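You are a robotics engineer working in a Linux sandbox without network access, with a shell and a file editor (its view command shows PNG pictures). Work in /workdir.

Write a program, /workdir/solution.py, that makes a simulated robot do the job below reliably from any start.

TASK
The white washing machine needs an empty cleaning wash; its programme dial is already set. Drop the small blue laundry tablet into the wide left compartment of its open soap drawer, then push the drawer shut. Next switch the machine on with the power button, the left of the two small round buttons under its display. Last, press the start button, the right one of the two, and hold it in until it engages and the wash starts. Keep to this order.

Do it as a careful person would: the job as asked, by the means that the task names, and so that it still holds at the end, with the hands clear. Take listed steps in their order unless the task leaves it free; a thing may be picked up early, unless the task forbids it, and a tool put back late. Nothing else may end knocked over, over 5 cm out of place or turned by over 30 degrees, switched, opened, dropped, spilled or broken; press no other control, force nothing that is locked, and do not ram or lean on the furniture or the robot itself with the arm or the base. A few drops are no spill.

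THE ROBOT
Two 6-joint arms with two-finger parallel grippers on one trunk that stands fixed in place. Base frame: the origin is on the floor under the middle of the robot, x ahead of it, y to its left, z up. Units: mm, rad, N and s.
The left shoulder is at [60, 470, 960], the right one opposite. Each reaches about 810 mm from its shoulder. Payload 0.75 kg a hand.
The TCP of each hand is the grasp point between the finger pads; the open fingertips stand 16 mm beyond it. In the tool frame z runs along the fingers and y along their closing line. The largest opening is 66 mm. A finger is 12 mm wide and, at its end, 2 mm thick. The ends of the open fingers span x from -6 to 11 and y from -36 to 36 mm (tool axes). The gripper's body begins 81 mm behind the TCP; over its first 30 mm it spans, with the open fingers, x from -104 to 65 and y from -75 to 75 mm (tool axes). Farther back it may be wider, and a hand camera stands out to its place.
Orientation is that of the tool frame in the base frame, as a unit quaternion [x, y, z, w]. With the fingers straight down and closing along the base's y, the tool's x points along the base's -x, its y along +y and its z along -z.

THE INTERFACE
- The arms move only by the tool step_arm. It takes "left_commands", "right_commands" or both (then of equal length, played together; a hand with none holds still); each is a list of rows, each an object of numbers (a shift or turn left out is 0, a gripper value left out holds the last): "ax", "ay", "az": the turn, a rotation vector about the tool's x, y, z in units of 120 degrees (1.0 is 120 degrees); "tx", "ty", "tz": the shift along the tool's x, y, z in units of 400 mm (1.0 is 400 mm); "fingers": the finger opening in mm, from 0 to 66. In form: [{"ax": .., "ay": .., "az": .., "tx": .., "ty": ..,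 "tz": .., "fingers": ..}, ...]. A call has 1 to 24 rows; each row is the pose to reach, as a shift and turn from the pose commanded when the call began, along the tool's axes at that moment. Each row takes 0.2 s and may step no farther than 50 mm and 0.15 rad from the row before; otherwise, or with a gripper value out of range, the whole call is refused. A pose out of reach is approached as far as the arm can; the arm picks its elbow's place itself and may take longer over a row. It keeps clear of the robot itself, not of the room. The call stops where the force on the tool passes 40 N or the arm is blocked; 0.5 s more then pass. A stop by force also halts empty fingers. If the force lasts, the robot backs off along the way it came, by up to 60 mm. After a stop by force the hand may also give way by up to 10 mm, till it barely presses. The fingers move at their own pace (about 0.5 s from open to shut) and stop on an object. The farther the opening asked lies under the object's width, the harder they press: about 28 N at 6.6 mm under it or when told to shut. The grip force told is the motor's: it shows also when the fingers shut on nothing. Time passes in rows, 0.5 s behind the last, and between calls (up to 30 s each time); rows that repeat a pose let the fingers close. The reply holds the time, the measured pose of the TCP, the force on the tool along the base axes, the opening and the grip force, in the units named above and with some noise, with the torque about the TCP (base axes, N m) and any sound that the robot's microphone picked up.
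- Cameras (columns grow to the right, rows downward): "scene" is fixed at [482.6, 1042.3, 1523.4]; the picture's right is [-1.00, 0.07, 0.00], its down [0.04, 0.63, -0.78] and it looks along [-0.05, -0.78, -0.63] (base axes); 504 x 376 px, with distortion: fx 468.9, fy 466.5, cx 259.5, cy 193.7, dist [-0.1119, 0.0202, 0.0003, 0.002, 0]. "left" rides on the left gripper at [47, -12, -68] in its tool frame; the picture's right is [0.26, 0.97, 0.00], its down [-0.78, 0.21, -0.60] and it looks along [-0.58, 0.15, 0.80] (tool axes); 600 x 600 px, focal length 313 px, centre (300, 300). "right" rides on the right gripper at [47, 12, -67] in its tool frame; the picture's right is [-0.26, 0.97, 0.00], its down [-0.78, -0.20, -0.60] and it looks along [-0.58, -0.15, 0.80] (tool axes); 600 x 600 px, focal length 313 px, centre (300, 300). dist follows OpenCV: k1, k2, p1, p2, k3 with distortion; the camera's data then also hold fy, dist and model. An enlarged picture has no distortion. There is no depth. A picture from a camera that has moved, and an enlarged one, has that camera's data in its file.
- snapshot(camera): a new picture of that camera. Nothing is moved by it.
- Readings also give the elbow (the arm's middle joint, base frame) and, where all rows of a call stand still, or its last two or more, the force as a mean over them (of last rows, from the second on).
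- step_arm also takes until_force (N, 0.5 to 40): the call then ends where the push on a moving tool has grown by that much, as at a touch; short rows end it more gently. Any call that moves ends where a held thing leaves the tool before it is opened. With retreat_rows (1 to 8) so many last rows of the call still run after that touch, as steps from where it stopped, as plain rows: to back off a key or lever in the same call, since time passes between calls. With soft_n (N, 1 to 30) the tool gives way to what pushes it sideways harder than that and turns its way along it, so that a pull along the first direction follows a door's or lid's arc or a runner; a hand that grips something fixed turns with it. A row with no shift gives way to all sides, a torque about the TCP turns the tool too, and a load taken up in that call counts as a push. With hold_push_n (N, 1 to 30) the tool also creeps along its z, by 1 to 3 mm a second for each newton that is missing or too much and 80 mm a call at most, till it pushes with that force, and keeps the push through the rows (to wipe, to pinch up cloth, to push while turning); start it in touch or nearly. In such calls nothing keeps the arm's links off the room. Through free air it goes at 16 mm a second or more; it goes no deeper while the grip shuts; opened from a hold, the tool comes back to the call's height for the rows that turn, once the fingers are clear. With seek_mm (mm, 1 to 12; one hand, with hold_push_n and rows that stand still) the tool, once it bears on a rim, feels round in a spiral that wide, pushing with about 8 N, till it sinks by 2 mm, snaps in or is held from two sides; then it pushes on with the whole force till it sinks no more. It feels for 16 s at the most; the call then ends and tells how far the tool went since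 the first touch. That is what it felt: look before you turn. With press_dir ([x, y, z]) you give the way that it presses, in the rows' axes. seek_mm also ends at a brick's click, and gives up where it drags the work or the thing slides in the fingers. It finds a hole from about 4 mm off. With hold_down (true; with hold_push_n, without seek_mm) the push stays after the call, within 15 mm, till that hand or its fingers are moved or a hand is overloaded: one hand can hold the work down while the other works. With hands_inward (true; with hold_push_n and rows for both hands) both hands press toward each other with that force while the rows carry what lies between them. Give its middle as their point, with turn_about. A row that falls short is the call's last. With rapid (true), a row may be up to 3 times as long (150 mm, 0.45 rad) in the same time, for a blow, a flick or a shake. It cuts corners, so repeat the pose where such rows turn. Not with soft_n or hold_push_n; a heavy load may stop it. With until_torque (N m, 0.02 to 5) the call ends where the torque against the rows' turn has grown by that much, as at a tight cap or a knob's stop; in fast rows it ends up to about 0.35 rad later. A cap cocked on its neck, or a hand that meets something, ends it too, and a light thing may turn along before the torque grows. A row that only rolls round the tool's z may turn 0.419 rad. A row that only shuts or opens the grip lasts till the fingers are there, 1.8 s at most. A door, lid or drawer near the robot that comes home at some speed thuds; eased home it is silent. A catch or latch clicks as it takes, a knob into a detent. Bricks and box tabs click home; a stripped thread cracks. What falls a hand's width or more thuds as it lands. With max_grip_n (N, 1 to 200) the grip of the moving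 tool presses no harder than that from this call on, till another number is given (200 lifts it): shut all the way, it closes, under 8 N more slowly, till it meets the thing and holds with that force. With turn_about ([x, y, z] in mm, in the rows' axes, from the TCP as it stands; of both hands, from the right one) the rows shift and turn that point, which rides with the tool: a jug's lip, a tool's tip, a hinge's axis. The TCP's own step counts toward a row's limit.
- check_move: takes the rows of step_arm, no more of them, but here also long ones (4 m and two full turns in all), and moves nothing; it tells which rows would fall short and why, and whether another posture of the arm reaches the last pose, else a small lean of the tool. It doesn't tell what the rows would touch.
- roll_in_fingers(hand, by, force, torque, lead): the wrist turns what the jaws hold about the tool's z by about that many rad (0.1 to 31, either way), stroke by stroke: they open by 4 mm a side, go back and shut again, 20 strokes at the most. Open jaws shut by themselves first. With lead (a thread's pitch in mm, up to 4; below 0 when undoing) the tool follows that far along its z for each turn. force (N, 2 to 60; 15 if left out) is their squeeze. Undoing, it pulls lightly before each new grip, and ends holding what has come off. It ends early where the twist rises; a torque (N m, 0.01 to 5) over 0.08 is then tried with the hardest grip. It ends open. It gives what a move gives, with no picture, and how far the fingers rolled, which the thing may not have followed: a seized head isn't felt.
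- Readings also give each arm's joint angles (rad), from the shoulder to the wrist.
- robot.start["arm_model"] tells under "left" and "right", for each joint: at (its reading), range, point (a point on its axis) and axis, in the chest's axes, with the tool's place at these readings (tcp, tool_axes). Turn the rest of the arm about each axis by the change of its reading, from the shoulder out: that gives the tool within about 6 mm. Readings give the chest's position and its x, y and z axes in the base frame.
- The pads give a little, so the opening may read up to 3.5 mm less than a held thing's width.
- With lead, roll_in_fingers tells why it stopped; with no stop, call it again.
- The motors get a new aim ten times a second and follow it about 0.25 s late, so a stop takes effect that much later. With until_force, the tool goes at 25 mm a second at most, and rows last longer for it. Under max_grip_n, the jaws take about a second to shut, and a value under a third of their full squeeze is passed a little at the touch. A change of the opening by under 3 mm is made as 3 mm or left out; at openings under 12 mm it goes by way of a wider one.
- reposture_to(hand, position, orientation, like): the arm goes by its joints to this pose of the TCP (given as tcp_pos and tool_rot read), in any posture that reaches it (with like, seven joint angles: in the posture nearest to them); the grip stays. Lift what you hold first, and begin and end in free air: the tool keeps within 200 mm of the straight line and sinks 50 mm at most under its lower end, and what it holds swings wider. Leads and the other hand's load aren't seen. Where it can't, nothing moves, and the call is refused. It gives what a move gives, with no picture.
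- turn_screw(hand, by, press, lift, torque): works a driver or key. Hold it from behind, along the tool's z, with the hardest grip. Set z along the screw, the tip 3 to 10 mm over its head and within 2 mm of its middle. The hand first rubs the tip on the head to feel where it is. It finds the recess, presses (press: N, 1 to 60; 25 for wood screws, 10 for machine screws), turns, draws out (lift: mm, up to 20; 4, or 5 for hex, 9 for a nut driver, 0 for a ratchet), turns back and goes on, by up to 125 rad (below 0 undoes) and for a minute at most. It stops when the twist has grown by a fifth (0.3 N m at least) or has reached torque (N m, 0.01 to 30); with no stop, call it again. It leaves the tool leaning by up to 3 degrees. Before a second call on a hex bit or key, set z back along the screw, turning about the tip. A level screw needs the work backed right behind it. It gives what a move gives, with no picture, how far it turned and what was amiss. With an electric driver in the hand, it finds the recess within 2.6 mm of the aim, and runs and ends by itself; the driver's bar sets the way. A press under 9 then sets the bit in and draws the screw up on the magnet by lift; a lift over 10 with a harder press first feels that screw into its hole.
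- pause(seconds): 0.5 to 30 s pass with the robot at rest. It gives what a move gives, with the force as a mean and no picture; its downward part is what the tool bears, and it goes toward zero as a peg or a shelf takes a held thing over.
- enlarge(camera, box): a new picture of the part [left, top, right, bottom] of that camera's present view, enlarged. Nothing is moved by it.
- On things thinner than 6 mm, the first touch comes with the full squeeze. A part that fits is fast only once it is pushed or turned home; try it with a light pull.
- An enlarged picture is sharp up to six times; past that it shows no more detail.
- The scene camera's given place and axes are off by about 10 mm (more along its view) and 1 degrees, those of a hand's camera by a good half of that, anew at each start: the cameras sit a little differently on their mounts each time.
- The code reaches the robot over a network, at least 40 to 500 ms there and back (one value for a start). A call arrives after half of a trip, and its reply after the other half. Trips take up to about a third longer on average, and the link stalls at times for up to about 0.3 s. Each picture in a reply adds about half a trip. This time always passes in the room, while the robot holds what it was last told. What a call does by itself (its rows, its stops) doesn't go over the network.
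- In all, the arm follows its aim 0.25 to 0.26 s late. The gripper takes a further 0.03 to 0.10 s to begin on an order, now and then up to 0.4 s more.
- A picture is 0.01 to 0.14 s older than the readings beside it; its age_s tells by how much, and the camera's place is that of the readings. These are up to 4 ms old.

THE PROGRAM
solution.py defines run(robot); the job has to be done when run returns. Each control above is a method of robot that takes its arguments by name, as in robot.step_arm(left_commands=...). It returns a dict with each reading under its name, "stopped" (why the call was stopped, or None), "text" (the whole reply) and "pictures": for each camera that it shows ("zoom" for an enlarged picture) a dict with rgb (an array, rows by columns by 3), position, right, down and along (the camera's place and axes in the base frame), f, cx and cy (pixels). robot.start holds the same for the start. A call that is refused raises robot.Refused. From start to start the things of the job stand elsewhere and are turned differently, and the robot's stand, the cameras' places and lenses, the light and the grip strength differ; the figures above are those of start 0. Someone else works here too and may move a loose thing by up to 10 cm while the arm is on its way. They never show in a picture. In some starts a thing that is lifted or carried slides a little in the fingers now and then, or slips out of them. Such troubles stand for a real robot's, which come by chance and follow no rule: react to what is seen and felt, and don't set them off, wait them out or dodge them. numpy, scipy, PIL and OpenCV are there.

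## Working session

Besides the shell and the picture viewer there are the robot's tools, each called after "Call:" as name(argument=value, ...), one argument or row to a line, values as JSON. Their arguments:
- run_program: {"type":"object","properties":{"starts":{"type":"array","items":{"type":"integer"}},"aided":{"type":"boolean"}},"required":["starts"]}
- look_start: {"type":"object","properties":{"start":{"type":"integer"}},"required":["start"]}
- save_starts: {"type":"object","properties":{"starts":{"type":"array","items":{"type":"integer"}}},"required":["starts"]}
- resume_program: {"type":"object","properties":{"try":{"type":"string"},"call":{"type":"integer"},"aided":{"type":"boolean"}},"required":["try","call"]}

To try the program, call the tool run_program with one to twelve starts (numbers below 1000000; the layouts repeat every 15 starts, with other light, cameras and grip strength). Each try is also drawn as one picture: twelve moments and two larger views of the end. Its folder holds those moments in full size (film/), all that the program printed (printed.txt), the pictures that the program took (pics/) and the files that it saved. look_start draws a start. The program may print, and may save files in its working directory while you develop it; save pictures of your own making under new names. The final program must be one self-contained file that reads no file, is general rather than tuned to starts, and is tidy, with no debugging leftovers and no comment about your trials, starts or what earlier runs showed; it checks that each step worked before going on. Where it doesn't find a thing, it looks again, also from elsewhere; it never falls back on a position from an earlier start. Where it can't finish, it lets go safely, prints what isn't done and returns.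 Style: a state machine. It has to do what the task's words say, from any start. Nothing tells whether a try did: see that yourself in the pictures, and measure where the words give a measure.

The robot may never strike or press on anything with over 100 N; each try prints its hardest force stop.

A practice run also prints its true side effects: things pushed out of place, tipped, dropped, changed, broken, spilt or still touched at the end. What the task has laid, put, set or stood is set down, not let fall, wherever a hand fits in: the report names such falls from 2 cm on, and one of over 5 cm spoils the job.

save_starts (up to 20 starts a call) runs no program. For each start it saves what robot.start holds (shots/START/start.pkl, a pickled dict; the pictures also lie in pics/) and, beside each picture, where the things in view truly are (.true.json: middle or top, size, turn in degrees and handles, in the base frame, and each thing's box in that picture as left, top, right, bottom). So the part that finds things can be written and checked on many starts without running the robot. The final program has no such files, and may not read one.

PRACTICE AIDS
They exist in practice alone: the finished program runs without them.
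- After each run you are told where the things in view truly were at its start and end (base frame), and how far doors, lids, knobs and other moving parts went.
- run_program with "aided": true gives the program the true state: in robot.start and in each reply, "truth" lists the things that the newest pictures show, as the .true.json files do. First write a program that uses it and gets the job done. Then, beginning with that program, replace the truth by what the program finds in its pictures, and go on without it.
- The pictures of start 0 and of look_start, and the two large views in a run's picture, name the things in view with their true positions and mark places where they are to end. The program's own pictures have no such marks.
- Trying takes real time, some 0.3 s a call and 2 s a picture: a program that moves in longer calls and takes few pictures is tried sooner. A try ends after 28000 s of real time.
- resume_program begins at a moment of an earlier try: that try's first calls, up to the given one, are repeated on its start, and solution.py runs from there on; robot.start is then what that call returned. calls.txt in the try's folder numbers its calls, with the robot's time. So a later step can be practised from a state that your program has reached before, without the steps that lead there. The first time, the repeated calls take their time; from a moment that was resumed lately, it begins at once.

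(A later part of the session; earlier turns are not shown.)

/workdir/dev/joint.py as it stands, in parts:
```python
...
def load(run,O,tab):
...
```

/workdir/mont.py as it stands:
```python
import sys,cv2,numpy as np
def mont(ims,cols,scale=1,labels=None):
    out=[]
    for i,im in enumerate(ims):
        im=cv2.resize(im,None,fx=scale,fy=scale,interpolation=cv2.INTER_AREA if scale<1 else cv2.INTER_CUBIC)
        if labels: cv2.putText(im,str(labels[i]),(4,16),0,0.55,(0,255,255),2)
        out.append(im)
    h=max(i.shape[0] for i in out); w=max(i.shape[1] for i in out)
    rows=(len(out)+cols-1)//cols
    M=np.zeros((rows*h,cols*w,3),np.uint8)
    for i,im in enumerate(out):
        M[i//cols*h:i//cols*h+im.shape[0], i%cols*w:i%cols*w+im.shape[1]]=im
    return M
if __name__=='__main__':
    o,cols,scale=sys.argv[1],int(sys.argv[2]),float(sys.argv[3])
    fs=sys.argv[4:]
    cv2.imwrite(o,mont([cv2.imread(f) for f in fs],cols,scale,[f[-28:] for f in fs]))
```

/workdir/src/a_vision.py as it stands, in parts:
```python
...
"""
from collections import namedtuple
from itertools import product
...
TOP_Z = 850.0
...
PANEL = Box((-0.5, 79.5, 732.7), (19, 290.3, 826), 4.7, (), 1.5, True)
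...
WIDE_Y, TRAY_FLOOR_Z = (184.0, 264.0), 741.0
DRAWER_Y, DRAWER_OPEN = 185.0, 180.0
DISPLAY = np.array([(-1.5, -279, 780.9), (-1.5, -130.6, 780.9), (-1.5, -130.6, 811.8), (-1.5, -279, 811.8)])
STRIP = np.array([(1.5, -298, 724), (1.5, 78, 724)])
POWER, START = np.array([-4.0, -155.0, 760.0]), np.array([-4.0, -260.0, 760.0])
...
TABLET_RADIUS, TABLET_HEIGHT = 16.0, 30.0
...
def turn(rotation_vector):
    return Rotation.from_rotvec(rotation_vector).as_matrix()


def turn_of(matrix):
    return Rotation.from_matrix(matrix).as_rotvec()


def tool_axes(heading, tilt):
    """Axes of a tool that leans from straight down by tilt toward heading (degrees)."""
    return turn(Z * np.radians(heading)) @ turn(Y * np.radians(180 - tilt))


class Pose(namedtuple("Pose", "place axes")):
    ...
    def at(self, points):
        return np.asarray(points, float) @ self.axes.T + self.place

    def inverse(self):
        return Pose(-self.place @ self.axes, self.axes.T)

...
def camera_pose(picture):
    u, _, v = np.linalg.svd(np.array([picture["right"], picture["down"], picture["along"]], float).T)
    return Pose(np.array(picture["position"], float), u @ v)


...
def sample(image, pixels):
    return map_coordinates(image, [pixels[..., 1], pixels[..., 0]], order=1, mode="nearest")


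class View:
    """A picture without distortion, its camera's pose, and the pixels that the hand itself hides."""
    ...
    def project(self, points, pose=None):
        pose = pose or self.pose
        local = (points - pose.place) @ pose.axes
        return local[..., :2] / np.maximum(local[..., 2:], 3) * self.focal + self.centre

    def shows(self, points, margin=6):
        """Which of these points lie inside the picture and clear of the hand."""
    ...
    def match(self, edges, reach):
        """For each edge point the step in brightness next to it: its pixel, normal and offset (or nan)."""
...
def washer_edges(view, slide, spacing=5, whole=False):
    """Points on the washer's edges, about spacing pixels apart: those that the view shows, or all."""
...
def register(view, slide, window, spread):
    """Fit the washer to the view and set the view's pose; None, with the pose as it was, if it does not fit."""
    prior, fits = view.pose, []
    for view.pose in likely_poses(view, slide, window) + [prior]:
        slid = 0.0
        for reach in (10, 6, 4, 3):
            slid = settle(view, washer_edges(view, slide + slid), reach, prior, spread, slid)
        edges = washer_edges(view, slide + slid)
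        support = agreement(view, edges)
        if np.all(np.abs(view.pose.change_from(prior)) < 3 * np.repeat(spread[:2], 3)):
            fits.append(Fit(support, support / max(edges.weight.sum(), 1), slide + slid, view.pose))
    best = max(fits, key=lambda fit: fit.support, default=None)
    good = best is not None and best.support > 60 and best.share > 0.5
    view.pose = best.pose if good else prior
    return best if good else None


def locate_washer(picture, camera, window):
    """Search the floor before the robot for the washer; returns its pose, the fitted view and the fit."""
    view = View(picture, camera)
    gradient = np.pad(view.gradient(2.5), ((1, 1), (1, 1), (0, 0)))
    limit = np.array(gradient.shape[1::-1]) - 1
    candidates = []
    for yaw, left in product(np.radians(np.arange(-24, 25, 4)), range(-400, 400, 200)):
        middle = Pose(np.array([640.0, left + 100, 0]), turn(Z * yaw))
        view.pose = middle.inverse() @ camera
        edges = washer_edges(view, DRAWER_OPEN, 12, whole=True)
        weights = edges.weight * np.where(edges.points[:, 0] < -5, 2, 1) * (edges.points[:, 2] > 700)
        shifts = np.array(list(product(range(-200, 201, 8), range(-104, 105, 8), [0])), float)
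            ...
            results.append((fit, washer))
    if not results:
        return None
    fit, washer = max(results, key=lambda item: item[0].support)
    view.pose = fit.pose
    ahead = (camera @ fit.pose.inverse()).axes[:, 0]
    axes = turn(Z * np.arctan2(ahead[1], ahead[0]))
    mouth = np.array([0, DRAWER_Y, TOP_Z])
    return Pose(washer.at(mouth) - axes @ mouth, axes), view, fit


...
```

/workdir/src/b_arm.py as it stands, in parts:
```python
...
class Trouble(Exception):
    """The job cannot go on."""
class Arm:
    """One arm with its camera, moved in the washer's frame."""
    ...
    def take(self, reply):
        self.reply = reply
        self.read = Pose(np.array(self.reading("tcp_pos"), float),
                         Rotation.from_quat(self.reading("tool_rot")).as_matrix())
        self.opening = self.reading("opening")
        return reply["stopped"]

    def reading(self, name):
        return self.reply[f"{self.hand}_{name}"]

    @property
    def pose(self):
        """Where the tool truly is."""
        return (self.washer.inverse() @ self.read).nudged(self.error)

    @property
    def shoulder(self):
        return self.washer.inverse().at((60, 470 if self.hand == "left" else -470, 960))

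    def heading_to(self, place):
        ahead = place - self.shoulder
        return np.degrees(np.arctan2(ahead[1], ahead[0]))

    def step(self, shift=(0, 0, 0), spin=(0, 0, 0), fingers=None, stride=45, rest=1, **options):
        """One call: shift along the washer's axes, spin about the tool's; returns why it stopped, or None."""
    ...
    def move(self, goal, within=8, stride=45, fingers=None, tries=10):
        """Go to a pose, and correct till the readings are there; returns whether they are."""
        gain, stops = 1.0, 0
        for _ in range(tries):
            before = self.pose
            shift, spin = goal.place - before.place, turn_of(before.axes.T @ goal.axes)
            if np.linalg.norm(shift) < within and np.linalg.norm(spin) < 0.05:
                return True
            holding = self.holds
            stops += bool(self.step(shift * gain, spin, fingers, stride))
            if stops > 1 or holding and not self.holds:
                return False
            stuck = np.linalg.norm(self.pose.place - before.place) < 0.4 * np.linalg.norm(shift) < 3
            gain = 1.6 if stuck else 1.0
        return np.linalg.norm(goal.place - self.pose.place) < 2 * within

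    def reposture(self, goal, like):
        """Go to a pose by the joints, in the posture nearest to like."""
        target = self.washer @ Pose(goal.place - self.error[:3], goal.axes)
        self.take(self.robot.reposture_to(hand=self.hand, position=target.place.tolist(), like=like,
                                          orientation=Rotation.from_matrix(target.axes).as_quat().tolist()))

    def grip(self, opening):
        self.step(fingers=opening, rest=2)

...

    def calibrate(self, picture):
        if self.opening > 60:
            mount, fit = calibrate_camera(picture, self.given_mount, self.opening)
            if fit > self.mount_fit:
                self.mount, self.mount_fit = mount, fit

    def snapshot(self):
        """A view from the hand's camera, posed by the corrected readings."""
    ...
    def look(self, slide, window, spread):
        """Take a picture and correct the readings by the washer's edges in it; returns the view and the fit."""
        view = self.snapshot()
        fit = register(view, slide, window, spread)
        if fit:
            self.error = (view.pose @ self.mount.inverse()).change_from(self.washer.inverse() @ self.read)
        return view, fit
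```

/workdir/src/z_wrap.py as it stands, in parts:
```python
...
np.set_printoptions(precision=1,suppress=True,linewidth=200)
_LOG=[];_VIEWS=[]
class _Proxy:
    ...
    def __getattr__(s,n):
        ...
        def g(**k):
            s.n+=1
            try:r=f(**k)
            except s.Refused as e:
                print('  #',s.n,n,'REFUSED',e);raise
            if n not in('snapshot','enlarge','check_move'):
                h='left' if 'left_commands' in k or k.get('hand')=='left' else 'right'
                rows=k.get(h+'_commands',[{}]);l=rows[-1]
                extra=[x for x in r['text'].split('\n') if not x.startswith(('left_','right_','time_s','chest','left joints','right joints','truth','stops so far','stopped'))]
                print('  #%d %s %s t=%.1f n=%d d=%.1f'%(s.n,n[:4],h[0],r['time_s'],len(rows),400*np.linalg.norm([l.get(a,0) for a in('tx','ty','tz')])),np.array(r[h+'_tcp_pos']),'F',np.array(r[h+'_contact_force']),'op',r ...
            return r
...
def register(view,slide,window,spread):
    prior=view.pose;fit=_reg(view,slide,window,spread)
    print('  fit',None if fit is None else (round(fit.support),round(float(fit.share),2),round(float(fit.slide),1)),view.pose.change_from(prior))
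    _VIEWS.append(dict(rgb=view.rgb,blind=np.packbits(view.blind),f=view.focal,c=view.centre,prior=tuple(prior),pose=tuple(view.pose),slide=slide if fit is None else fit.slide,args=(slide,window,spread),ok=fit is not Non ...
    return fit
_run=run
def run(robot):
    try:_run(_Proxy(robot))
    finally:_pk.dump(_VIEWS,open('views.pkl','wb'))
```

View /workdir/runs/008_start0/film.png

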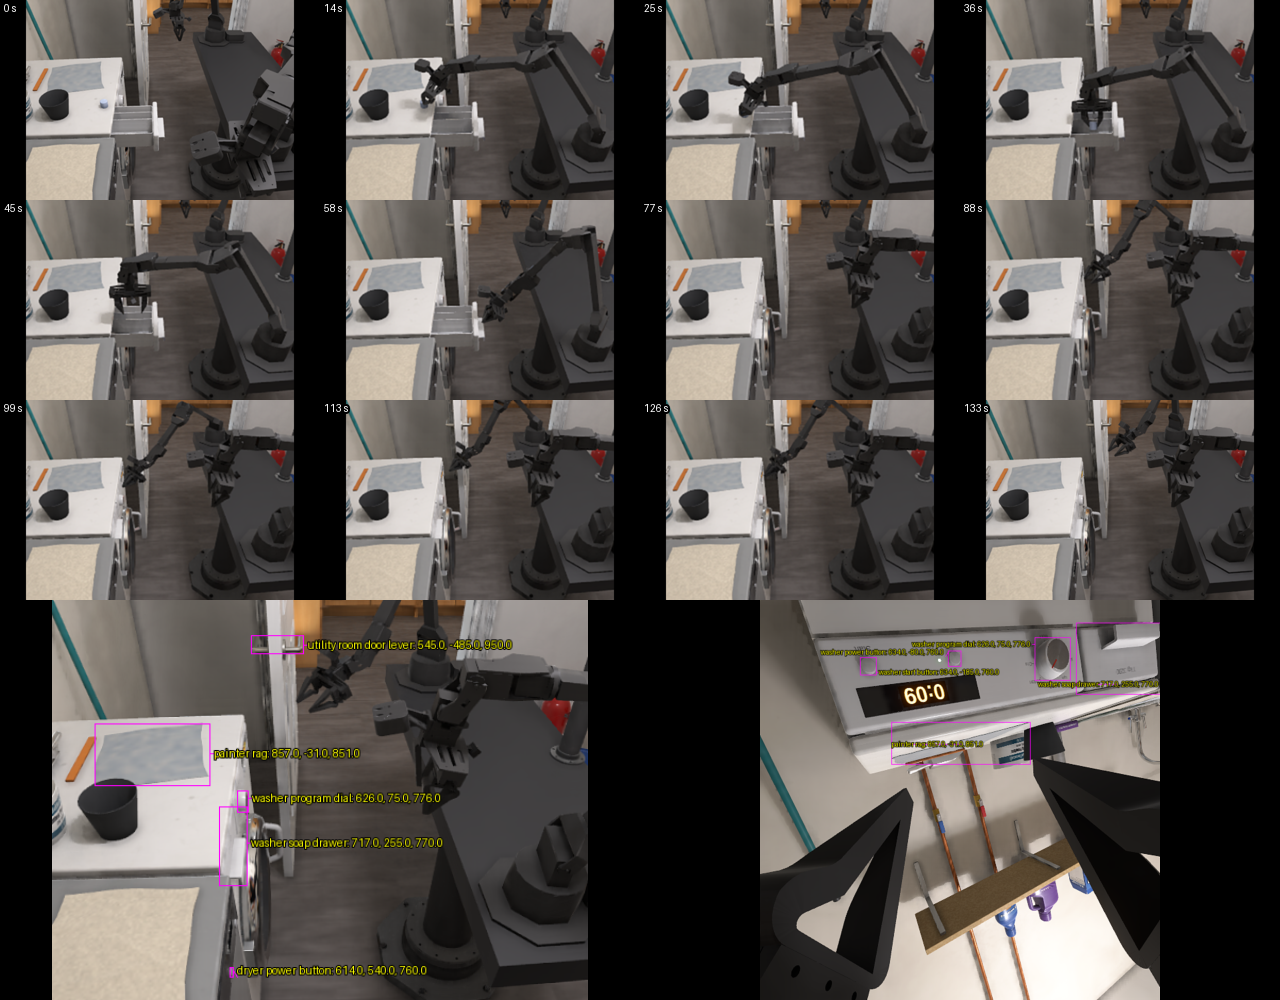

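```bash
cd /workdir/runs/008_start0/pics; ls *.png | tr '\n' ' '; python3 /workdir/mont.py /workdir/tmp/m.png 4 0.62 005_left.png 007_left.png 009_left.png 011_left.png 020_left.png 026_left.png 032_left.png 049_left.png 055_right.png 056_right.png 061_right.png 068_right.png 072_right.png 075_right.png 088_right.png 093_right.png 2>&1 | tail -1
```

```text
000_left.png 000_right.png 000_scene.png 004_left.png 006_left.png 009_left.png 011_left.png 014_left.png 025_left.png 028_left.png 032_left.png 033_scene.png 039_left.png 041_left.png 045_left.png 060_left.png 065_right.png 069_right.png 072_right.png 075_right.png 084_right.png 088_right.png 092_right.png 095_right.png 100_right.png 107_right.png 113_right.png 
```

```bash
cd /workdir/runs/008_start0/pics; python3 /workdir/mont.py /workdir/tmp/m.png 4 0.62 006_left.png 009_left.png 011_left.png 014_left.png 025_left.png 032_left.png 039_left.png 060_left.png 069_right.png 075_right.png 084_right.png 088_right.png 092_right.png 100_right.png 107_right.png 113_right.png 2>&1 | tail -1
```

```text
(no output)
```

View /workdir/tmp/m.png

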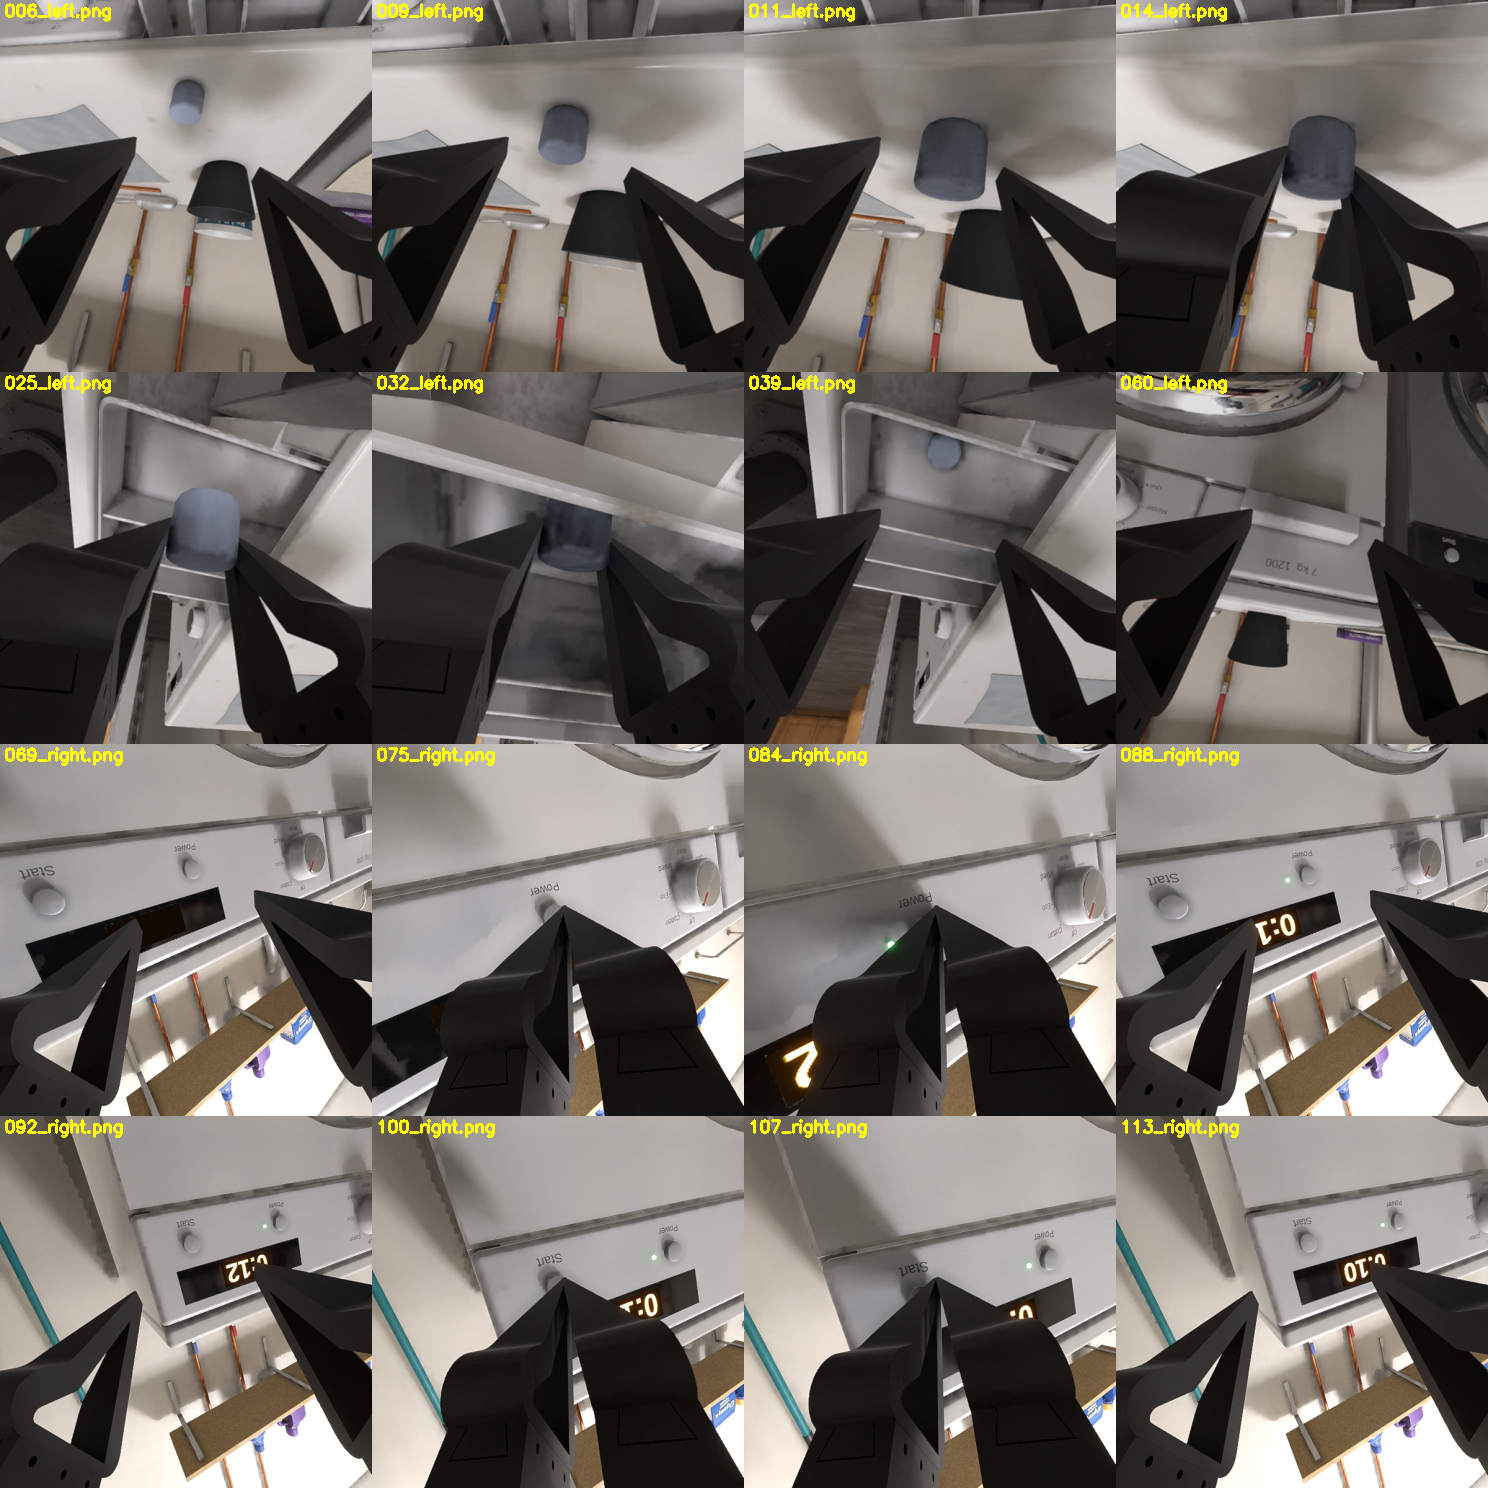

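```bash
cd /workdir/dev; cat > vw.py <<'E'
import sys,pickle,glob
sys.path.insert(0,'/workdir/src');sys.path.insert(0,'/workdir')
from a_vision import *
from mont import mont
np.set_printoptions(precision=1,suppress=True,linewidth=200)
def views(run):
    out=[]
    for d in pickle.load(open(glob.glob(f'/workdir/runs/{run}*/views.pkl')[0],'rb')):
        v=View(dict(rgb=d['rgb'],f=d['f'],cx=d['c'][0]+.5,cy=d['c'][1]+.5),Pose(*d['pose']));v.blind=np.unpackbits(d['blind'])[:v.blind.size].reshape(v.blind.shape)>0;v.d=d;out.append(v)
    return out
def draw(v):
    im=v.rgb[...,::-1].copy();e=washer_edges(v,v.d['slide']);o=v.match(e,3)[2]
    for u,k in zip(v.project(e.points),o):cv2.circle(im,tuple(np.round(u).astype(int)),2,(0,220,0) if abs(k)<1.5 else (0,0,255),-1)
    return im
def rect(v,k=3):
    g=np.array(list(product([-1.5],np.arange(-120,-290,-1/k),np.arange(815,745,-1/k)))).reshape(170*k,70*k,3).transpose(1,0,2)
    u=v.project(g).astype(np.float32);return cv2.remap(v.rgb[...,::-1].copy(),u[...,0],u[...,1],cv2.INTER_LINEAR)
if __name__=='__main__':
    V=views(sys.argv[1]);idx=list(map(int,sys.argv[3:]))
    cv2.imwrite('/workdir/tmp/m.png',mont([draw(V[i]) for i in idx],min(4,len(idx)),float(sys.argv[2]),idx))
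E
python3 - <<'E'
from vw import *
V=views('008');print(len(V))
cv2.imwrite('/workdir/tmp/m.png',mont([rect(v) for v in V[-6:]],2,1))
E
```

```text
21
```

View /workdir/tmp/m.png

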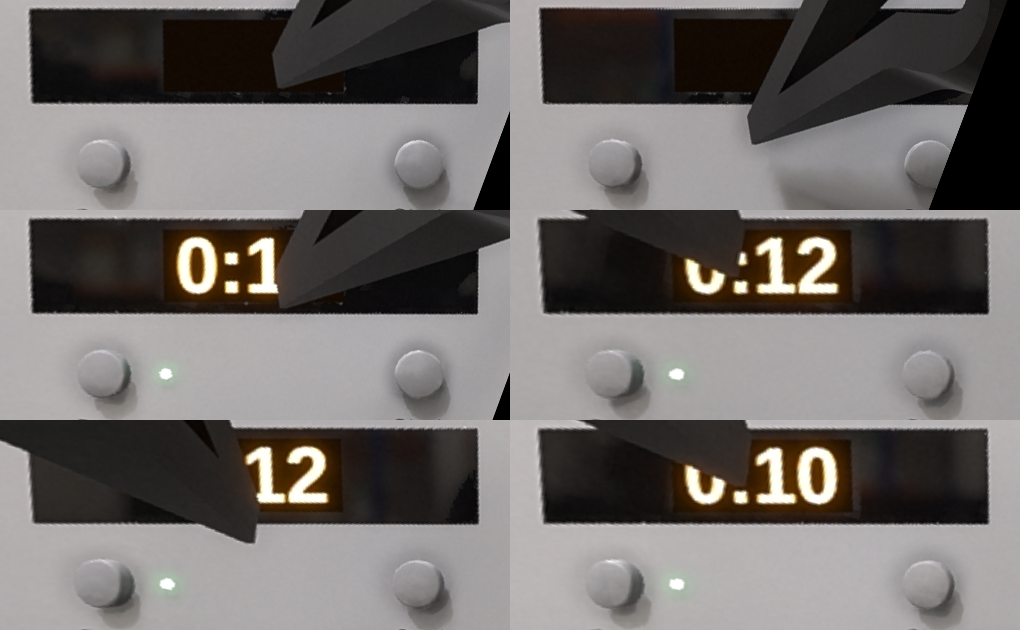

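```bash
cd /workdir/src; python3 - <<'E'
s=open('a_vision.py').read()
s=s.replace('''def locate_washer(picture, camera, window):
    """Search the floor before the robot for the washer; returns its pose, the fitted view and the fit."""
    view = View(picture, camera)
''','''def locate_washer(view, window):
    """Search the floor before the robot for the washer, in a view posed in the base frame.

    Returns the washer's pose and leaves the view posed in the washer's frame, or returns None."""
    camera = view.pose
''').replace("return Pose(washer.at(mouth) - axes @ mouth, axes), view, fit","return Pose(washer.at(mouth) - axes @ mouth, axes)")
s=s.replace("best.share > 0.5","best.share > 0.6")
s+='''

def tablet_on_top(view):
    return find_tablet(view, (0, 300), (-290, 285), TOP_Z + TABLET_HEIGHT / 2)


def tablet_in_drawer(view, slide):
    return find_tablet(view, (30 - slide, 0), (100, 262), TRAY_FLOOR_Z + TABLET_HEIGHT / 2)


# ------------------------------------------------------------------ the display

def read_digits(view):
    """Which square millimetres of the display's digits glow; None if they are not all in view."""
    ys, zs = np.meshgrid(np.arange(*DIGITS_Y), np.arange(*DIGITS_Z))
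    points = np.stack([np.full(ys.shape, DISPLAY[0, 0]), ys, zs], -1)
    if view.shows(points).mean() < 0.98:
        return None
    red, _, blue = (sample(view.rgb[..., i].astype(float), view.project(points)) for i in range(3))
    return (red > max(120, 0.75 * red.max())) & (np.mean(red - blue > 45) > 0.1)


def digits_differ(first, second):
    inner = first[2:-2, 2:-2]
    rows, columns = inner.shape
    return min(np.mean(inner != second[i:i + rows, j:j + columns]) for i, j in product(range(5), repeat=2)) > 0.06
'''
s=s.replace("STRIP = np","DIGITS_Y, DIGITS_Z = (-234, -174), (783, 810)\nSTRIP = np")
open('a_vision.py','w').write(s)
E
cat > c_job.py <<'E'


# ------------------------------------------------------------------ the job

STEPS = ("the tablet is not in the wide compartment", "the drawer is not shut",
         "the machine is not switched on", "the wash is not started")
OPEN = 66
CARRY_Z = TOP_Z + 53
OVER_WIDE = np.array([-85.0, 226.0, CARRY_Z])
INTO_WIDE = tool_axes(-90, 0)
PAD = np.array([2.7, 0, 3])  # the point of the tool that takes the tablet's middle
TIP = np.array([0.5, -1, 16.5])  # the point of the shut fingers that pushes
PRESS_TILT = 68
PRESS_POSTURE = [0.5, 0.6, 0, 2.1, 0, -0.8, 0]


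class Job:
    """The state machine: each state does one step, checks it, and returns the next state."""

    def __init__(self, robot):
        self.robot = robot
        self.left, self.right = Arm(robot, "left"), Arm(robot, "right")
        self.slide = DRAWER_OPEN
        self.tablet = None
        self.digits = None
        self.done = 0
        self.visits = Counter()

    def run(self):
        state = self.find_washer
        try:
            while state:
                state = state()
        except (Trouble, self.robot.Refused) as trouble:
            print(f"Stopped: {trouble}. Not done: {'; '.join(STEPS[self.done:]) or 'the hands are not clear'}.")
            self.let_go()

    def attempt(self, what, most):
        """Count a try at something; returns how many there were before."""
        self.visits[what] += 1
        if self.visits[what] > most:
            raise Trouble(f"could not {what}")
        return self.visits[what] - 1

    # -------------------------------------------------------------- finding things

    def find_washer(self):
        """Locate the washer roughly: by the scene camera, or else by the left hand's from several places."""
        self.right.move(Pose(np.array([280.0, -350, 1060]), tool_axes(0, 0)), within=30)
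        for left in (None, None, 500, 250, 0):
            if left is not None:
                self.left.move(Pose(np.array([300.0, left, 1120]), tool_axes(0, 10)), within=30, fingers=OPEN)
            view = self.scene_view() if left is None else self.left.snapshot()
            washer = locate_washer(view, 10 if left is None else 36)
            if washer:
                self.left.washer = self.right.washer = washer
                self.tablet = tablet_on_top(view)
                return self.look_over
            if left is None:
                self.left.move(Pose(np.array([220.0, 560, 1150]), tool_axes(0, 0)), within=30)
        raise Trouble("could not find the washing machine")

    def scene_view(self):
        picture = self.robot.snapshot(camera="scene")["pictures"]["scene"]
        return View(picture, self.left.washer.inverse() @ camera_pose(picture))

    def look_over(self):
        """From above the drawer, tie the left hand to the washer and see how far the drawer stands out."""
        for place in ((-190, 190, 1040), (-250, 230, 1080), (-200, 120, 1090)):
            self.left.move(Pose(np.array(place, float), tool_axes(0, 0)), within=25, fingers=OPEN)
            view, fit = self.left.look(self.slide, 54, (25, 4, 10))
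            if fit:
                self.slide = fit.slide
                self.right.error[:3] = self.left.error[:3]
                seen = tablet_on_top(view)
                self.tablet = self.tablet if seen is None else seen
                return self.search if self.tablet is None else self.pick
        raise Trouble("could not make out the soap drawer")

    def search(self):
        """Look for the tablet on the washer's top: where it last was, and then from elsewhere."""
        self.attempt("find the tablet", 8)
        spots = [] if self.tablet is None else [self.tablet]
        for spot in spots + [(60, 190, TOP_Z), (60, 60, TOP_Z), (60, -70, TOP_Z)]:
            heading = self.left.heading_to(spot)
            axes = tool_axes(heading, 10)
            place = spot - turn(Z * np.radians(heading)) @ X * 210
            self.left.move(Pose(np.r_[place[:2], 1040], axes), within=20, fingers=OPEN)
            view, _ = self.left.look(self.slide, 30, (6, 3, 1))
            self.tablet = tablet_on_top(view)
            if self.tablet is not None:
                return self.pick
            if tablet_in_drawer(view, self.slide) is not None:
                return self.check_drop
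        view = self.scene_view()
        register(view, self.slide, 20, (25, 2, 0.5))
        self.tablet = tablet_on_top(view)
        return self.check_drop if self.tablet is None else self.pick

    # -------------------------------------------------------------- the tablet

    def grasp_pose(self, back):
        """The hand round the tablet, or drawn back from there; it leans as much as the reach asks for."""
        reach = np.linalg.norm((self.tablet - self.left.shoulder)[:2])
        tilt = np.clip(np.degrees(np.arcsin(np.clip((reach - 580) / 200, 0, 1))), 36, 56)
        axes = tool_axes(self.left.heading_to(self.tablet), tilt)
        return Pose(self.tablet + Z * 4 - axes @ (PAD + Z * back), axes)

    def pick(self):
        """Close in on the tablet, looking again at each stop, and grip it."""
        self.attempt("get hold of the tablet", 8)
        arm = self.left
        arm.move(self.grasp_pose(200), within=12, fingers=OPEN)
        view, _ = arm.look(self.slide, 30, (5, 3, 1))
        for back, leeway in ((110, np.inf), (45, 25), (0, 14)):
            seen = tablet_on_top(view)
            if seen is None or np.linalg.norm(seen - self.tablet) > leeway:
                self.tablet = self.tablet if seen is None else seen
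                self.draw_back(arm, 110)
                return self.search if seen is None else self.pick
            self.tablet = seen
            arrived = arm.move(self.grasp_pose(back), within=6 if back else 2.5, stride=30 if back else 15)
            view = arm.snapshot() if back else None
        if arrived:
            arm.grip(0)
            if arm.holds and arm.opening > 26:
                return self.carry
            arm.grip(OPEN)
        self.draw_back(arm, 110)
        return self.search

    def carry(self):
        """Carry the tablet along the top and out over the wide compartment alone, and stand the hand upright."""
        arm = self.left
        (x, y, _), axes = arm.pose
        inset = np.clip(x, 30, 45)
        corner = np.array([inset, OVER_WIDE[1], CARRY_Z])
        lean = tool_axes(arm.heading_to(corner), 36)
        for goal in (Pose(np.array([x, y, CARRY_Z]), axes), Pose(np.array([inset, y, CARRY_Z]), axes),
                     Pose(corner, lean), Pose(OVER_WIDE, lean), Pose(OVER_WIDE, INTO_WIDE)):
            arrived = arm.move(goal, stride=25)
            if not arm.holds:
                return self.lost
            if not arrived:
                raise Trouble("the way to the drawer is blocked")
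        return self.drop

    def lost(self):
        """The tablet has left the fingers: get clear of it and look where it went."""
        arm = self.left
        self.tablet = np.r_[arm.pose.place[:2], TOP_Z + TABLET_HEIGHT / 2]
        arm.move(Pose(arm.pose.place + Z * 60, arm.pose.axes), within=15, fingers=OPEN)
        return self.search if self.tablet[0] > -10 else self.check_drop

    def drop(self):
        """Line up over the wide compartment by eye, lower the tablet to just over its floor and let go."""
        arm, sure = self.left, False
        for z, window, spread in ((CARRY_Z, 28, (5, 3, 2)), (TOP_Z, 16, (4, 2, 2))):
            arm.move(Pose(np.r_[OVER_WIDE[:2], z], INTO_WIDE), within=4, stride=20)
            sure |= arm.look(self.slide, window, spread)[1] is not None
        if not sure:
            self.attempt("make out the wide compartment", 2)
            return self.drop
        for z in (TOP_Z - 12, TRAY_FLOOR_Z + 31):
            if arm.holds:
                arm.move(Pose(np.r_[OVER_WIDE[:2], z], INTO_WIDE), within=3, stride=12, tries=5)
        arm.grip(48)
        arm.move(Pose(np.r_[arm.pose.place[:2], CARRY_Z], INTO_WIDE), within=10, stride=20)
        return self.check_drop

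    def check_drop(self):
        """Look into the drawer: the tablet has to lie in the wide compartment."""
        self.attempt("see the tablet in the drawer", 4)
        for offset in ((0, 0, 5), (0, -40, 30), (-20, -80, 40)):
            self.left.move(Pose(OVER_WIDE + offset, INTO_WIDE), within=12, fingers=OPEN)
            view, fit = self.left.look(self.slide, 28, (5, 3, 4))
            self.slide = fit.slide if fit else self.slide
            seen = tablet_in_drawer(view, self.slide)
            if seen is not None and WIDE_Y[0] < seen[1] < WIDE_Y[1]:
                self.done = 1
                return self.shut_drawer
        if seen is not None:
            raise Trouble("the tablet has fallen into a narrow compartment")
        self.tablet = None
        return self.search

    # -------------------------------------------------------------- the drawer

    def shut_drawer(self):
        """Push the drawer home by its front, above the handle, with the shut fingers; then look at it."""
        force = (14, 22, 30)[self.attempt("shut the drawer", 3)]
        arm, axes = self.left, tool_axes(0, 36)
        home = np.array([PANEL.low[0], DRAWER_Y, 798]) - axes @ TIP
        for offset, window in (((-60, 0, 110), 32), ((-55, 0, 10), 16)):
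            arm.move(Pose(home - X * self.slide + offset, axes), within=8, stride=30, fingers=OPEN)
            fit = arm.look(self.slide, window, (6, 3, 3))[1]
            self.slide = fit.slide if fit else self.slide
        arm.grip(0)
        arm.move(Pose(home - X * (self.slide + 22), axes), within=4, stride=20)
        for out in np.arange(20, self.slide, 40)[::-1]:
            if arm.step(home - X * out - arm.pose.place, stride=8):
                break
        arm.step(home + X * 25 - arm.pose.place, stride=5, until_force=force)
        short = max(0, home[0] - arm.pose.place[0])
        arm.move(Pose(home + (-100 - short, 0, 30), axes), within=12, stride=25, fingers=OPEN)
        fit = arm.look(short, 16, (4, 2, 8))[1]
        self.slide = max(short, fit.slide if fit else 0)
        if self.slide > 4:
            return self.shut_drawer
        self.slide, self.done = 0, 2
        arm.move(Pose(arm.washer.inverse().at((290, 450, 1050)), tool_axes(0, 10)), within=30)
        return self.face_buttons

    # -------------------------------------------------------------- the buttons

    def facing(self, point, back):
        """The right hand's pose with its fingertips on this point of the washer's front, or drawn back."""
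        axes = tool_axes(self.right.heading_to(point), PRESS_TILT)
        return Pose(point - axes @ (TIP + Z * back), axes)

    def face_buttons(self):
        """Bring the right hand before the display and tie it to the washer."""
        arm, middle = self.right, (POWER + START) / 2
        arm.move(Pose(middle + (-200, -40, 190), tool_axes(arm.heading_to(middle), 10)), within=30, fingers=OPEN)
        arm.reposture(self.facing(middle + Z * 20, 140), PRESS_POSTURE)
        for offset in ((0, 0, 20), (0, 50, 50), (0, -40, 40)):
            arm.move(self.facing(middle + offset, 140), within=25)
            if arm.look(0, 54, (20, 4, 0.5))[1]:
                return self.switch_on
        raise Trouble("could not make out the display and its buttons")

    def read_display(self):
        """The glowing part of the display's digits, seen between the open fingers."""
        digits = np.array([0, np.mean(DIGITS_Y), np.mean(DIGITS_Z)])
        for offset, back in ((-12, 85), (5, 70), (20, 100)):
            self.right.move(self.facing(digits + Z * offset, back), stride=30, fingers=OPEN)
            view, fit = self.right.look(0, 20, (5, 2, 0.5))
            glow = read_digits(view) if fit else None
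            if glow is not None:
                return glow
        raise Trouble("could not read the display")

    def press(self, button, seconds, force):
        """Line up on a button by eye and push it in, keeping the tips on its middle, till it clicks or resists."""
        arm = self.right
        for back, window in ((70, 20), (35, 12)):
            arm.move(self.facing(button, back), within=4, stride=25, fingers=OPEN)
            arm.look(0, window, (4, 2, 0.5))
        arm.grip(0)
        arm.move(self.facing(button - X * 14, 0), within=2, stride=10)
        arm.step(button - X * 7 - arm.pose.at(TIP), stride=4)
        idle, clicked = arm.push, False
        for _ in range(16):
            stopped = arm.step((button - arm.pose.at(TIP)) * (0, 1, 1) + X * (1.5 if clicked else 2.5))
            if stopped or clicked or arm.push - idle > force:
                break
            clicked = "click" in arm.reply["text"]
        if seconds:
            arm.take(self.robot.pause(seconds=seconds))
        arm.move(self.facing(button - X * 15, 30), within=12, stride=20)

    def switch_on(self):
        """Press the power button till the display is lit."""
        self.digits = self.read_display()
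        if self.digits.mean() > 0.05:
            self.done = 3
            return self.start_wash
        self.press(POWER, 0, (16, 22, 28)[self.attempt("switch the machine on", 3)])
        return self.switch_on

    def start_wash(self):
        """Hold the start button in; the wash runs once the time on the display counts down."""
        before = self.attempt("start the wash", 3)
        self.press(START, (4, 6, 8)[before], (16, 22, 28)[before])
        for _ in range(3):
            digits = self.read_display()
            if digits.mean() <= 0.05:
                self.done = 2
                return self.switch_on
            if digits_differ(self.digits, digits):
                self.done = 4
                return self.finish
            self.right.take(self.robot.pause(seconds=3))
        return self.start_wash

    def finish(self):
        self.right.move(Pose(self.right.pose.place + (-70, 0, 110), self.right.pose.axes), within=25)
        print("The tablet is in the drawer, the drawer is shut and the wash is running.")

    # -------------------------------------------------------------- getting clear

    @staticmethod
    def draw_back(arm, distance):
        arm.move(arm.pose @ Pose(-Z * distance, np.eye(3)), within=20, stride=25)

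    def let_go(self):
        """Set the tablet down on what lies below it, and draw the hands back from the washer."""
        try:
            if self.left.holds:
                self.left.step(-Z * (self.left.pose.place[2] - TRAY_FLOOR_Z), stride=8, until_force=12)
                self.left.grip(48)
            for arm in (self.left, self.right):
                if arm.pose.place[2] < CARRY_Z + 60:
                    self.draw_back(arm, 120)
        except self.robot.Refused as refusal:
            print(f"The hands could not be drawn back: {refusal}")


def run(robot):
    Job(robot).run()
E
python3 - <<'E'
s=open('/workdir/src/b_arm.py').read()
s=s.replace('''    def calibrate(self, picture):''','''    @property
    def push(self):
        """The force with which the tool pushes into the washer's front, with the joints' friction in it."""
        return -self.washer.axes[:, 0] @ self.reading("contact_force")

    def calibrate(self, picture):''')
s=s.replace('''        gain, stops = 1.0, 0
''','''        gain, stops = 1.0, 0
        if fingers is not None and abs(fingers - self.opening) > 4:
            self.step(goal.place - self.pose.place, turn_of(self.pose.axes.T @ goal.axes), fingers, stride, rest=2)
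''').replace("self.step(shift * gain, spin, fingers, stride)","self.step(shift * gain, spin, None, stride)")
open('/workdir/src/b_arm.py','w').write(s)
s=open('/workdir/src/a_vision.py').read().replace("from collections import namedtuple","from collections import Counter, namedtuple");open('/workdir/src/a_vision.py','w').write(s)
s=open('/workdir/src/z_wrap.py').read()
s=s.replace("_run=run\n",'''def _trace(n):
    f=getattr(Job,n)
    def g(self,*a):
        print('STATE',n,*a);return f(self,*a)
    setattr(Job,n,g)
for _n in 'find_washer look_over search pick carry lost drop check_drop shut_drawer face_buttons switch_on start_wash finish let_go press'.split():_trace(_n)
_ft=find_tablet
def find_tablet(view,xs,ys,h):
    r=_ft(view,xs,ys,h);print('  tablet',r)
    _VIEWS.append(dict(rgb=view.rgb,blind=np.packbits(view.blind),f=view.focal,c=view.centre,pose=tuple(view.pose),slide=180,tab=r,targs=(xs,ys,h)))
    return r
_rd=read_digits
def read_digits(view):
    r=_rd(view);print('  digits',None if r is None else round(float(r.mean()),3));_VIEWS[-1]['digits']=r;return r
_dd=digits_differ
def digits_differ(a,b):
    inner=a[2:-2,2:-2];R,C=inner.shape;print('  differ',round(min(np.mean(inner!=b[i:i+R,j:j+C]) for i,j in product(range(5),repeat=2)),3));return _dd(a,b)
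_run=run
''').replace("np.array(r[h+'_tcp_pos'])","_JOB[0].left.washer.inverse().at(r[h+'_tcp_pos'])+getattr(_JOB[0],h).error[:3]").replace("_LOG=[];","_JOB=[];")
s=s.replace("try:_run(_Proxy(robot))","try:_JOB.append(Job(_Proxy(robot)));_JOB[0].run()")
s=s.replace("    finally:_pk","    finally:print('.\\n'*400);_pk")
s=s.replace("            if n not in(","            if n=='pause':k=dict(k,hand='right')\n            if n not in(")
open('/workdir/src/z_wrap.py','w').write(s)
E
cat > /workdir/build.sh <<'E'
cd /workdir; if [ "$1" = final ]; then cat src/a_vision.py src/b_arm.py src/c_job.py > solution.py; else cat src/a_vision.py src/b_arm.py src/c_job.py src/z_wrap.py $1 > solution.py; fi; python3 -c "import ast;ast.parse(open('solution.py').read())"; wc -l solution.py
E
sed -i "s/print('.\\\\n'\*400);//" z_wrap.py; tail -4 z_wrap.py; bash /workdir/build.sh
```

```text
_run=run
def run(robot):
    try:_JOB.append(Job(_Proxy(robot)));_JOB[0].run()
    finally:_pk.dump(_VIEWS,open('views.pkl','wb'))
894 solution.py
```

```bash
cd /workdir; python3 - <<'E'
s=open('src/z_wrap.py').read()
s=s.replace("print(","_p(").replace("_JOB=[];","_OUT=[]\ndef _p(*a):_OUT.append(' '.join(map(str,a)))\n_JOB=[];")
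s=s.replace("    finally:_pk","    finally:open('trace.txt','w').write('\\n'.join(_OUT)+'\\n');_pk")
open('src/z_wrap.py','w').write(s)
E
bash build.sh
```

```text
896 solution.py
```

Call:
run_program(
  starts=[1,2,3,10],
)

```text
start 1: the program ran to its end; ended at 161 s after 88 calls; force stops 0; side effects: none; picture: runs/009_start1/film.png
truly, at the start (base frame, mm): laundry tablet middle [671.0, 189.0, 865.0], turned 102.0 degrees; washer soap drawer inside top [560.0, 249.0, 741.0], turned -90.0 degrees; washer soap drawer middle [537.0, 206.0, 770.0], slid to 180.0 (shut 0.0, open 200.0); washer power button middle [634.0, -130.0, 760.0], slid to -0.0 (shut 0.0, open 2.0); washer start button middle [634.0, -235.0, 760.0], slid to -0.0 (shut 0.0, open 2.0); washer program dial middle [626.0, 25.0, 776.0], turned to 45.0 degrees (shut 0.0, open 315.0); dryer start button middle [614.0, 385.0, 760.0], slid to -0.0 (shut 0.0, open 2.0)
truly, at the end (base frame, mm): washer soap drawer middle [717.0, 206.0, 770.0], slid to -0.0 (shut 0.0, open 200.0); washer start button middle [634.0, -235.0, 760.0], slid to -0.0 (shut 0.0, open 2.0); utility room door lever middle [545.0, -535.0, 950.0], turned to -0.0 degrees (shut 0.0, open 40.0); washer program dial middle [626.0, 25.0, 776.0], turned to 45.0 degrees (shut 0.0, open 315.0); painter rag middle [857.0, -81.0, 851.0], its own corners [[697.0, 24.0, 851.0], [748.0, -231.0, 852.0], [1007.0, -183.0, 851.0], [956.0, 72.0, 852.0]], 100% lying open
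truly, parts that move: washer soap drawer slides from 0 (shut) to 200 (open) mm: 180 at the start, -0 to 180 on the way, -0 at the end; washer power button slides from 0 (shut) to 2 (open) mm: -0 at the start, -0 to 1.1 on the way, -0 at the end; washer start button slides from 0 (shut) to 2 (open) mm: -0 at the start, -0 to 2 on the way, -0 at the end; washer program dial turns from 0 (shut) to 315 (open) degrees: 45 at the start, 45 to 45 on the way, 45 at the end; dryer start button slides from 0 (shut) to 2 (open) mm: -0 at the start, -0 to -0 on the way, -0 at the end; utility room door lever turns from 0 (shut) to 40 (open) degrees: -0 at the start, -0 to -0 on the way, -0 at the end; washer door turns from 0 (shut) to 130 (open) degrees: 0 at the start, 0 to 0 on the way, 0 at the end; dryer power button slides from 0 (shut) to 2 (open) mm: -0 at the start, -0 to -0 on the way, -0 at the end
The tablet is in the drawer, the drawer is shut and the wash is running.

start 2: the program ran to its end; ended at 147 s after 95 calls; force stops 0; side effects: none; picture: runs/009_start2/film.png
truly, at the start (base frame, mm): laundry tablet middle [623.0, 62.0, 865.0], turned -109.0 degrees; washer soap drawer inside top [510.0, 249.0, 741.0], turned -90.0 degrees; washer soap drawer middle [487.0, 206.0, 770.0], slid to 180.0 (shut 0.0, open 200.0); washer power button middle [584.0, -130.0, 760.0], slid to -0.0 (shut 0.0, open 2.0); washer start button middle [584.0, -235.0, 760.0], slid to -0.0 (shut 0.0, open 2.0); washer program dial middle [576.0, 25.0, 776.0], turned to 45.0 degrees (shut 0.0, open 315.0); utility room door lever middle [495.0, -535.0, 950.0], turned to -0.0 degrees (shut 0.0, open 40.0)
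truly, at the end (base frame, mm): washer soap drawer middle [667.0, 206.0, 770.0], slid to 0.0 (shut 0.0, open 200.0); utility room door lever middle [495.0, -535.0, 950.0], turned to -0.0 degrees (shut 0.0, open 40.0); washer program dial middle [576.0, 25.0, 776.0], turned to 45.0 degrees (shut 0.0, open 315.0); painter rag middle [807.0, -81.0, 851.0], its own corners [[647.0, 24.0, 851.0], [698.0, -231.0, 852.0], [957.0, -183.0, 851.0], [906.0, 72.0, 852.0]], 100% lying open; dryer start button middle [564.0, 385.0, 760.0], slid to -0.0 (shut 0.0, open 2.0)
truly, parts that move: washer soap drawer slides from 0 (shut) to 200 (open) mm: 180 at the start, 0 to 180 on the way, 0 at the end; washer power button slides from 0 (shut) to 2 (open) mm: -0 at the start, -0 to 2 on the way, -0 at the end; washer start button slides from 0 (shut) to 2 (open) mm: -0 at the start, -0 to 2 on the way, -0 at the end; washer program dial turns from 0 (shut) to 315 (open) degrees: 45 at the start, 45 to 45 on the way, 45 at the end; utility room door lever turns from 0 (shut) to 40 (open) degrees: -0 at the start, -0 to -0 on the way, -0 at the end; dryer start button slides from 0 (shut) to 2 (open) mm: -0 at the start, -0 to -0 on the way, -0 at the end; washer door turns from 0 (shut) to 130 (open) degrees: 0 at the start, 0 to 0 on the way, 0 at the end; dryer power button slides from 0 (shut) to 2 (open) mm: -0 at the start, -0 to -0 on the way, -0 at the end
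The tablet is in the drawer, the drawer is shut and the wash is running.

start 3: the program ran to its end; ended at 219 s after 182 calls; force stops 0; side effects: none; picture: runs/009_start3/film.png
truly, at the start (base frame, mm): laundry tablet middle [623.0, 9.0, 865.0], turned 155.0 degrees; washer soap drawer inside top [510.0, 199.0, 741.0], turned -90.0 degrees; washer soap drawer middle [487.0, 155.0, 770.0], slid to 180.0 (shut 0.0, open 200.0); washer power button middle [584.0, -180.0, 760.0], slid to -0.0 (shut 0.0, open 2.0); washer start button middle [584.0, -285.0, 760.0], slid to -0.0 (shut 0.0, open 2.0); washer program dial middle [576.0, -25.0, 776.0], turned to 45.0 degrees (shut 0.0, open 315.0); dryer start button middle [564.0, 335.0, 760.0], slid to -0.0 (shut 0.0, open 2.0)
truly, at the end (base frame, mm): laundry tablet middle [623.0, 9.0, 865.0], turned 155.0 degrees; washer soap drawer inside top [510.0, 199.0, 741.0], turned -90.0 degrees; washer soap drawer middle [487.0, 155.0, 770.0], slid to 180.0 (shut 0.0, open 200.0); washer start button middle [584.0, -285.0, 760.0], slid to -0.0 (shut 0.0, open 2.0); utility room door lever middle [495.0, -585.0, 950.0], turned to -0.0 degrees (shut 0.0, open 40.0); washer program dial middle [576.0, -25.0, 776.0], turned to 45.0 degrees (shut 0.0, open 315.0); dryer start button middle [564.0, 335.0, 760.0], slid to -0.0 (shut 0.0, open 2.0); rubber mixing bowl middle [806.0, 150.0, 893.0], turned -90.0 degrees; dryer power button middle [564.0, 440.0, 760.0], slid to -0.0 (shut 0.0, open 2.0)
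truly, parts that move: washer soap drawer slides from 0 (shut) to 200 (open) mm: 180 at the start, 180 to 180 on the way, 180 at the end; washer power button slides from 0 (shut) to 2 (open) mm: -0 at the start, -0 to -0 on the way, -0 at the end; washer start button slides from 0 (shut) to 2 (open) mm: -0 at the start, -0 to -0 on the way, -0 at the end; washer program dial turns from 0 (shut) to 315 (open) degrees: 45 at the start, 45 to 45 on the way, 45 at the end; dryer start button slides from 0 (shut) to 2 (open) mm: -0 at the start, -0 to -0 on the way, -0 at the end; utility room door lever turns from 0 (shut) to 40 (open) degrees: -0 at the start, -0 to -0 on the way, -0 at the end; dryer power button slides from 0 (shut) to 2 (open) mm: -0 at the start, -0 to -0 on the way, -0 at the end; washer door turns from 0 (shut) to 130 (open) degrees: 0 at the start, 0 to 0 on the way, 0 at the end
Stopped: could not get hold of the tablet. Not done: the tablet is not in the wide compartment; the drawer is not shut; the machine is not switched on; the wash is not started.

start 10: the program ran to its end; ended at 108 s after 78 calls; force stops 1, the hardest at 45 N; side effects: none; picture: runs/009_start10/film.png
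truly, at the start (base frame, mm): laundry tablet middle [609.0, 83.0, 865.0], turned -148.0 degrees; washer soap drawer middle [487.0, 156.0, 770.0], slid to 180.0 (shut 0.0, open 200.0); washer power button middle [584.0, -180.0, 760.0], slid to -0.0 (shut 0.0, open 2.0); washer start button middle [584.0, -285.0, 760.0], slid to -0.0 (shut 0.0, open 2.0); dryer program dial middle [556.0, 595.0, 776.0], turned to 0.0 degrees (shut 0.0, open 315.0); dryer water tank middle [638.0, 778.0, 768.0], slid to 0.0 (shut 0.0, open 200.0); shop towel middle [737.0, 728.0, 853.0], its own corners [[614.0, 854.0, 853.0], [610.0, 615.0, 854.0], [851.0, 608.0, 853.0], [856.0, 847.0, 853.0]], 100% lying open; dryer power button middle [564.0, 440.0, 760.0], slid to -0.0 (shut 0.0, open 2.0)
truly, at the end (base frame, mm): washer soap drawer middle [667.0, 156.0, 770.0], slid to -0.0 (shut 0.0, open 200.0); washer power button middle [584.0, -180.0, 760.0], slid to -0.0 (shut 0.0, open 2.0); washer start button middle [584.0, -285.0, 760.0], slid to -0.0 (shut 0.0, open 2.0); dryer start button middle [564.0, 335.0, 760.0], slid to -0.0 (shut 0.0, open 2.0); washer program dial middle [576.0, -25.0, 776.0], turned to 45.0 degrees (shut 0.0, open 315.0); rubber mixing bowl middle [714.0, 150.0, 893.0], turned -90.0 degrees; utility room door lever middle [495.0, -585.0, 950.0], turned to -0.0 degrees (shut 0.0, open 40.0); shop towel middle [737.0, 448.0, 853.0], its own corners [[606.0, 565.0, 853.0], [618.0, 326.0, 854.0], [860.0, 337.0, 853.0], [847.0, 575.0, 856.0]], 100% lying open
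truly, parts that move: washer soap drawer slides from 0 (shut) to 200 (open) mm: 180 at the start, -0 to 180 on the way, -0 at the end; washer power button slides from 0 (shut) to 2 (open) mm: -0 at the start, -0 to -0 on the way, -0 at the end; washer start button slides from 0 (shut) to 2 (open) mm: -0 at the start, -0 to -0 on the way, -0 at the end; dryer program dial turns from 0 (shut) to 315 (open) degrees: 0 at the start, 0 to 0 on the way, 0 at the end; dryer water tank slides from 0 (shut) to 200 (open) mm: 0 at the start, 0 to 0 on the way, 0 at the end; dryer power button slides from 0 (shut) to 2 (open) mm: -0 at the start, -0 to -0 on the way, -0 at the end; washer program dial turns from 0 (shut) to 315 (open) degrees: 45 at the start, 45 to 45 on the way, 45 at the end; dryer start button slides from 0 (shut) to 2 (open) mm: -0 at the start, -0 to -0 on the way, -0 at the end
Stopped: could not shut the drawer. Not done: the drawer is not shut; the machine is not switched on; the wash is not started.
```

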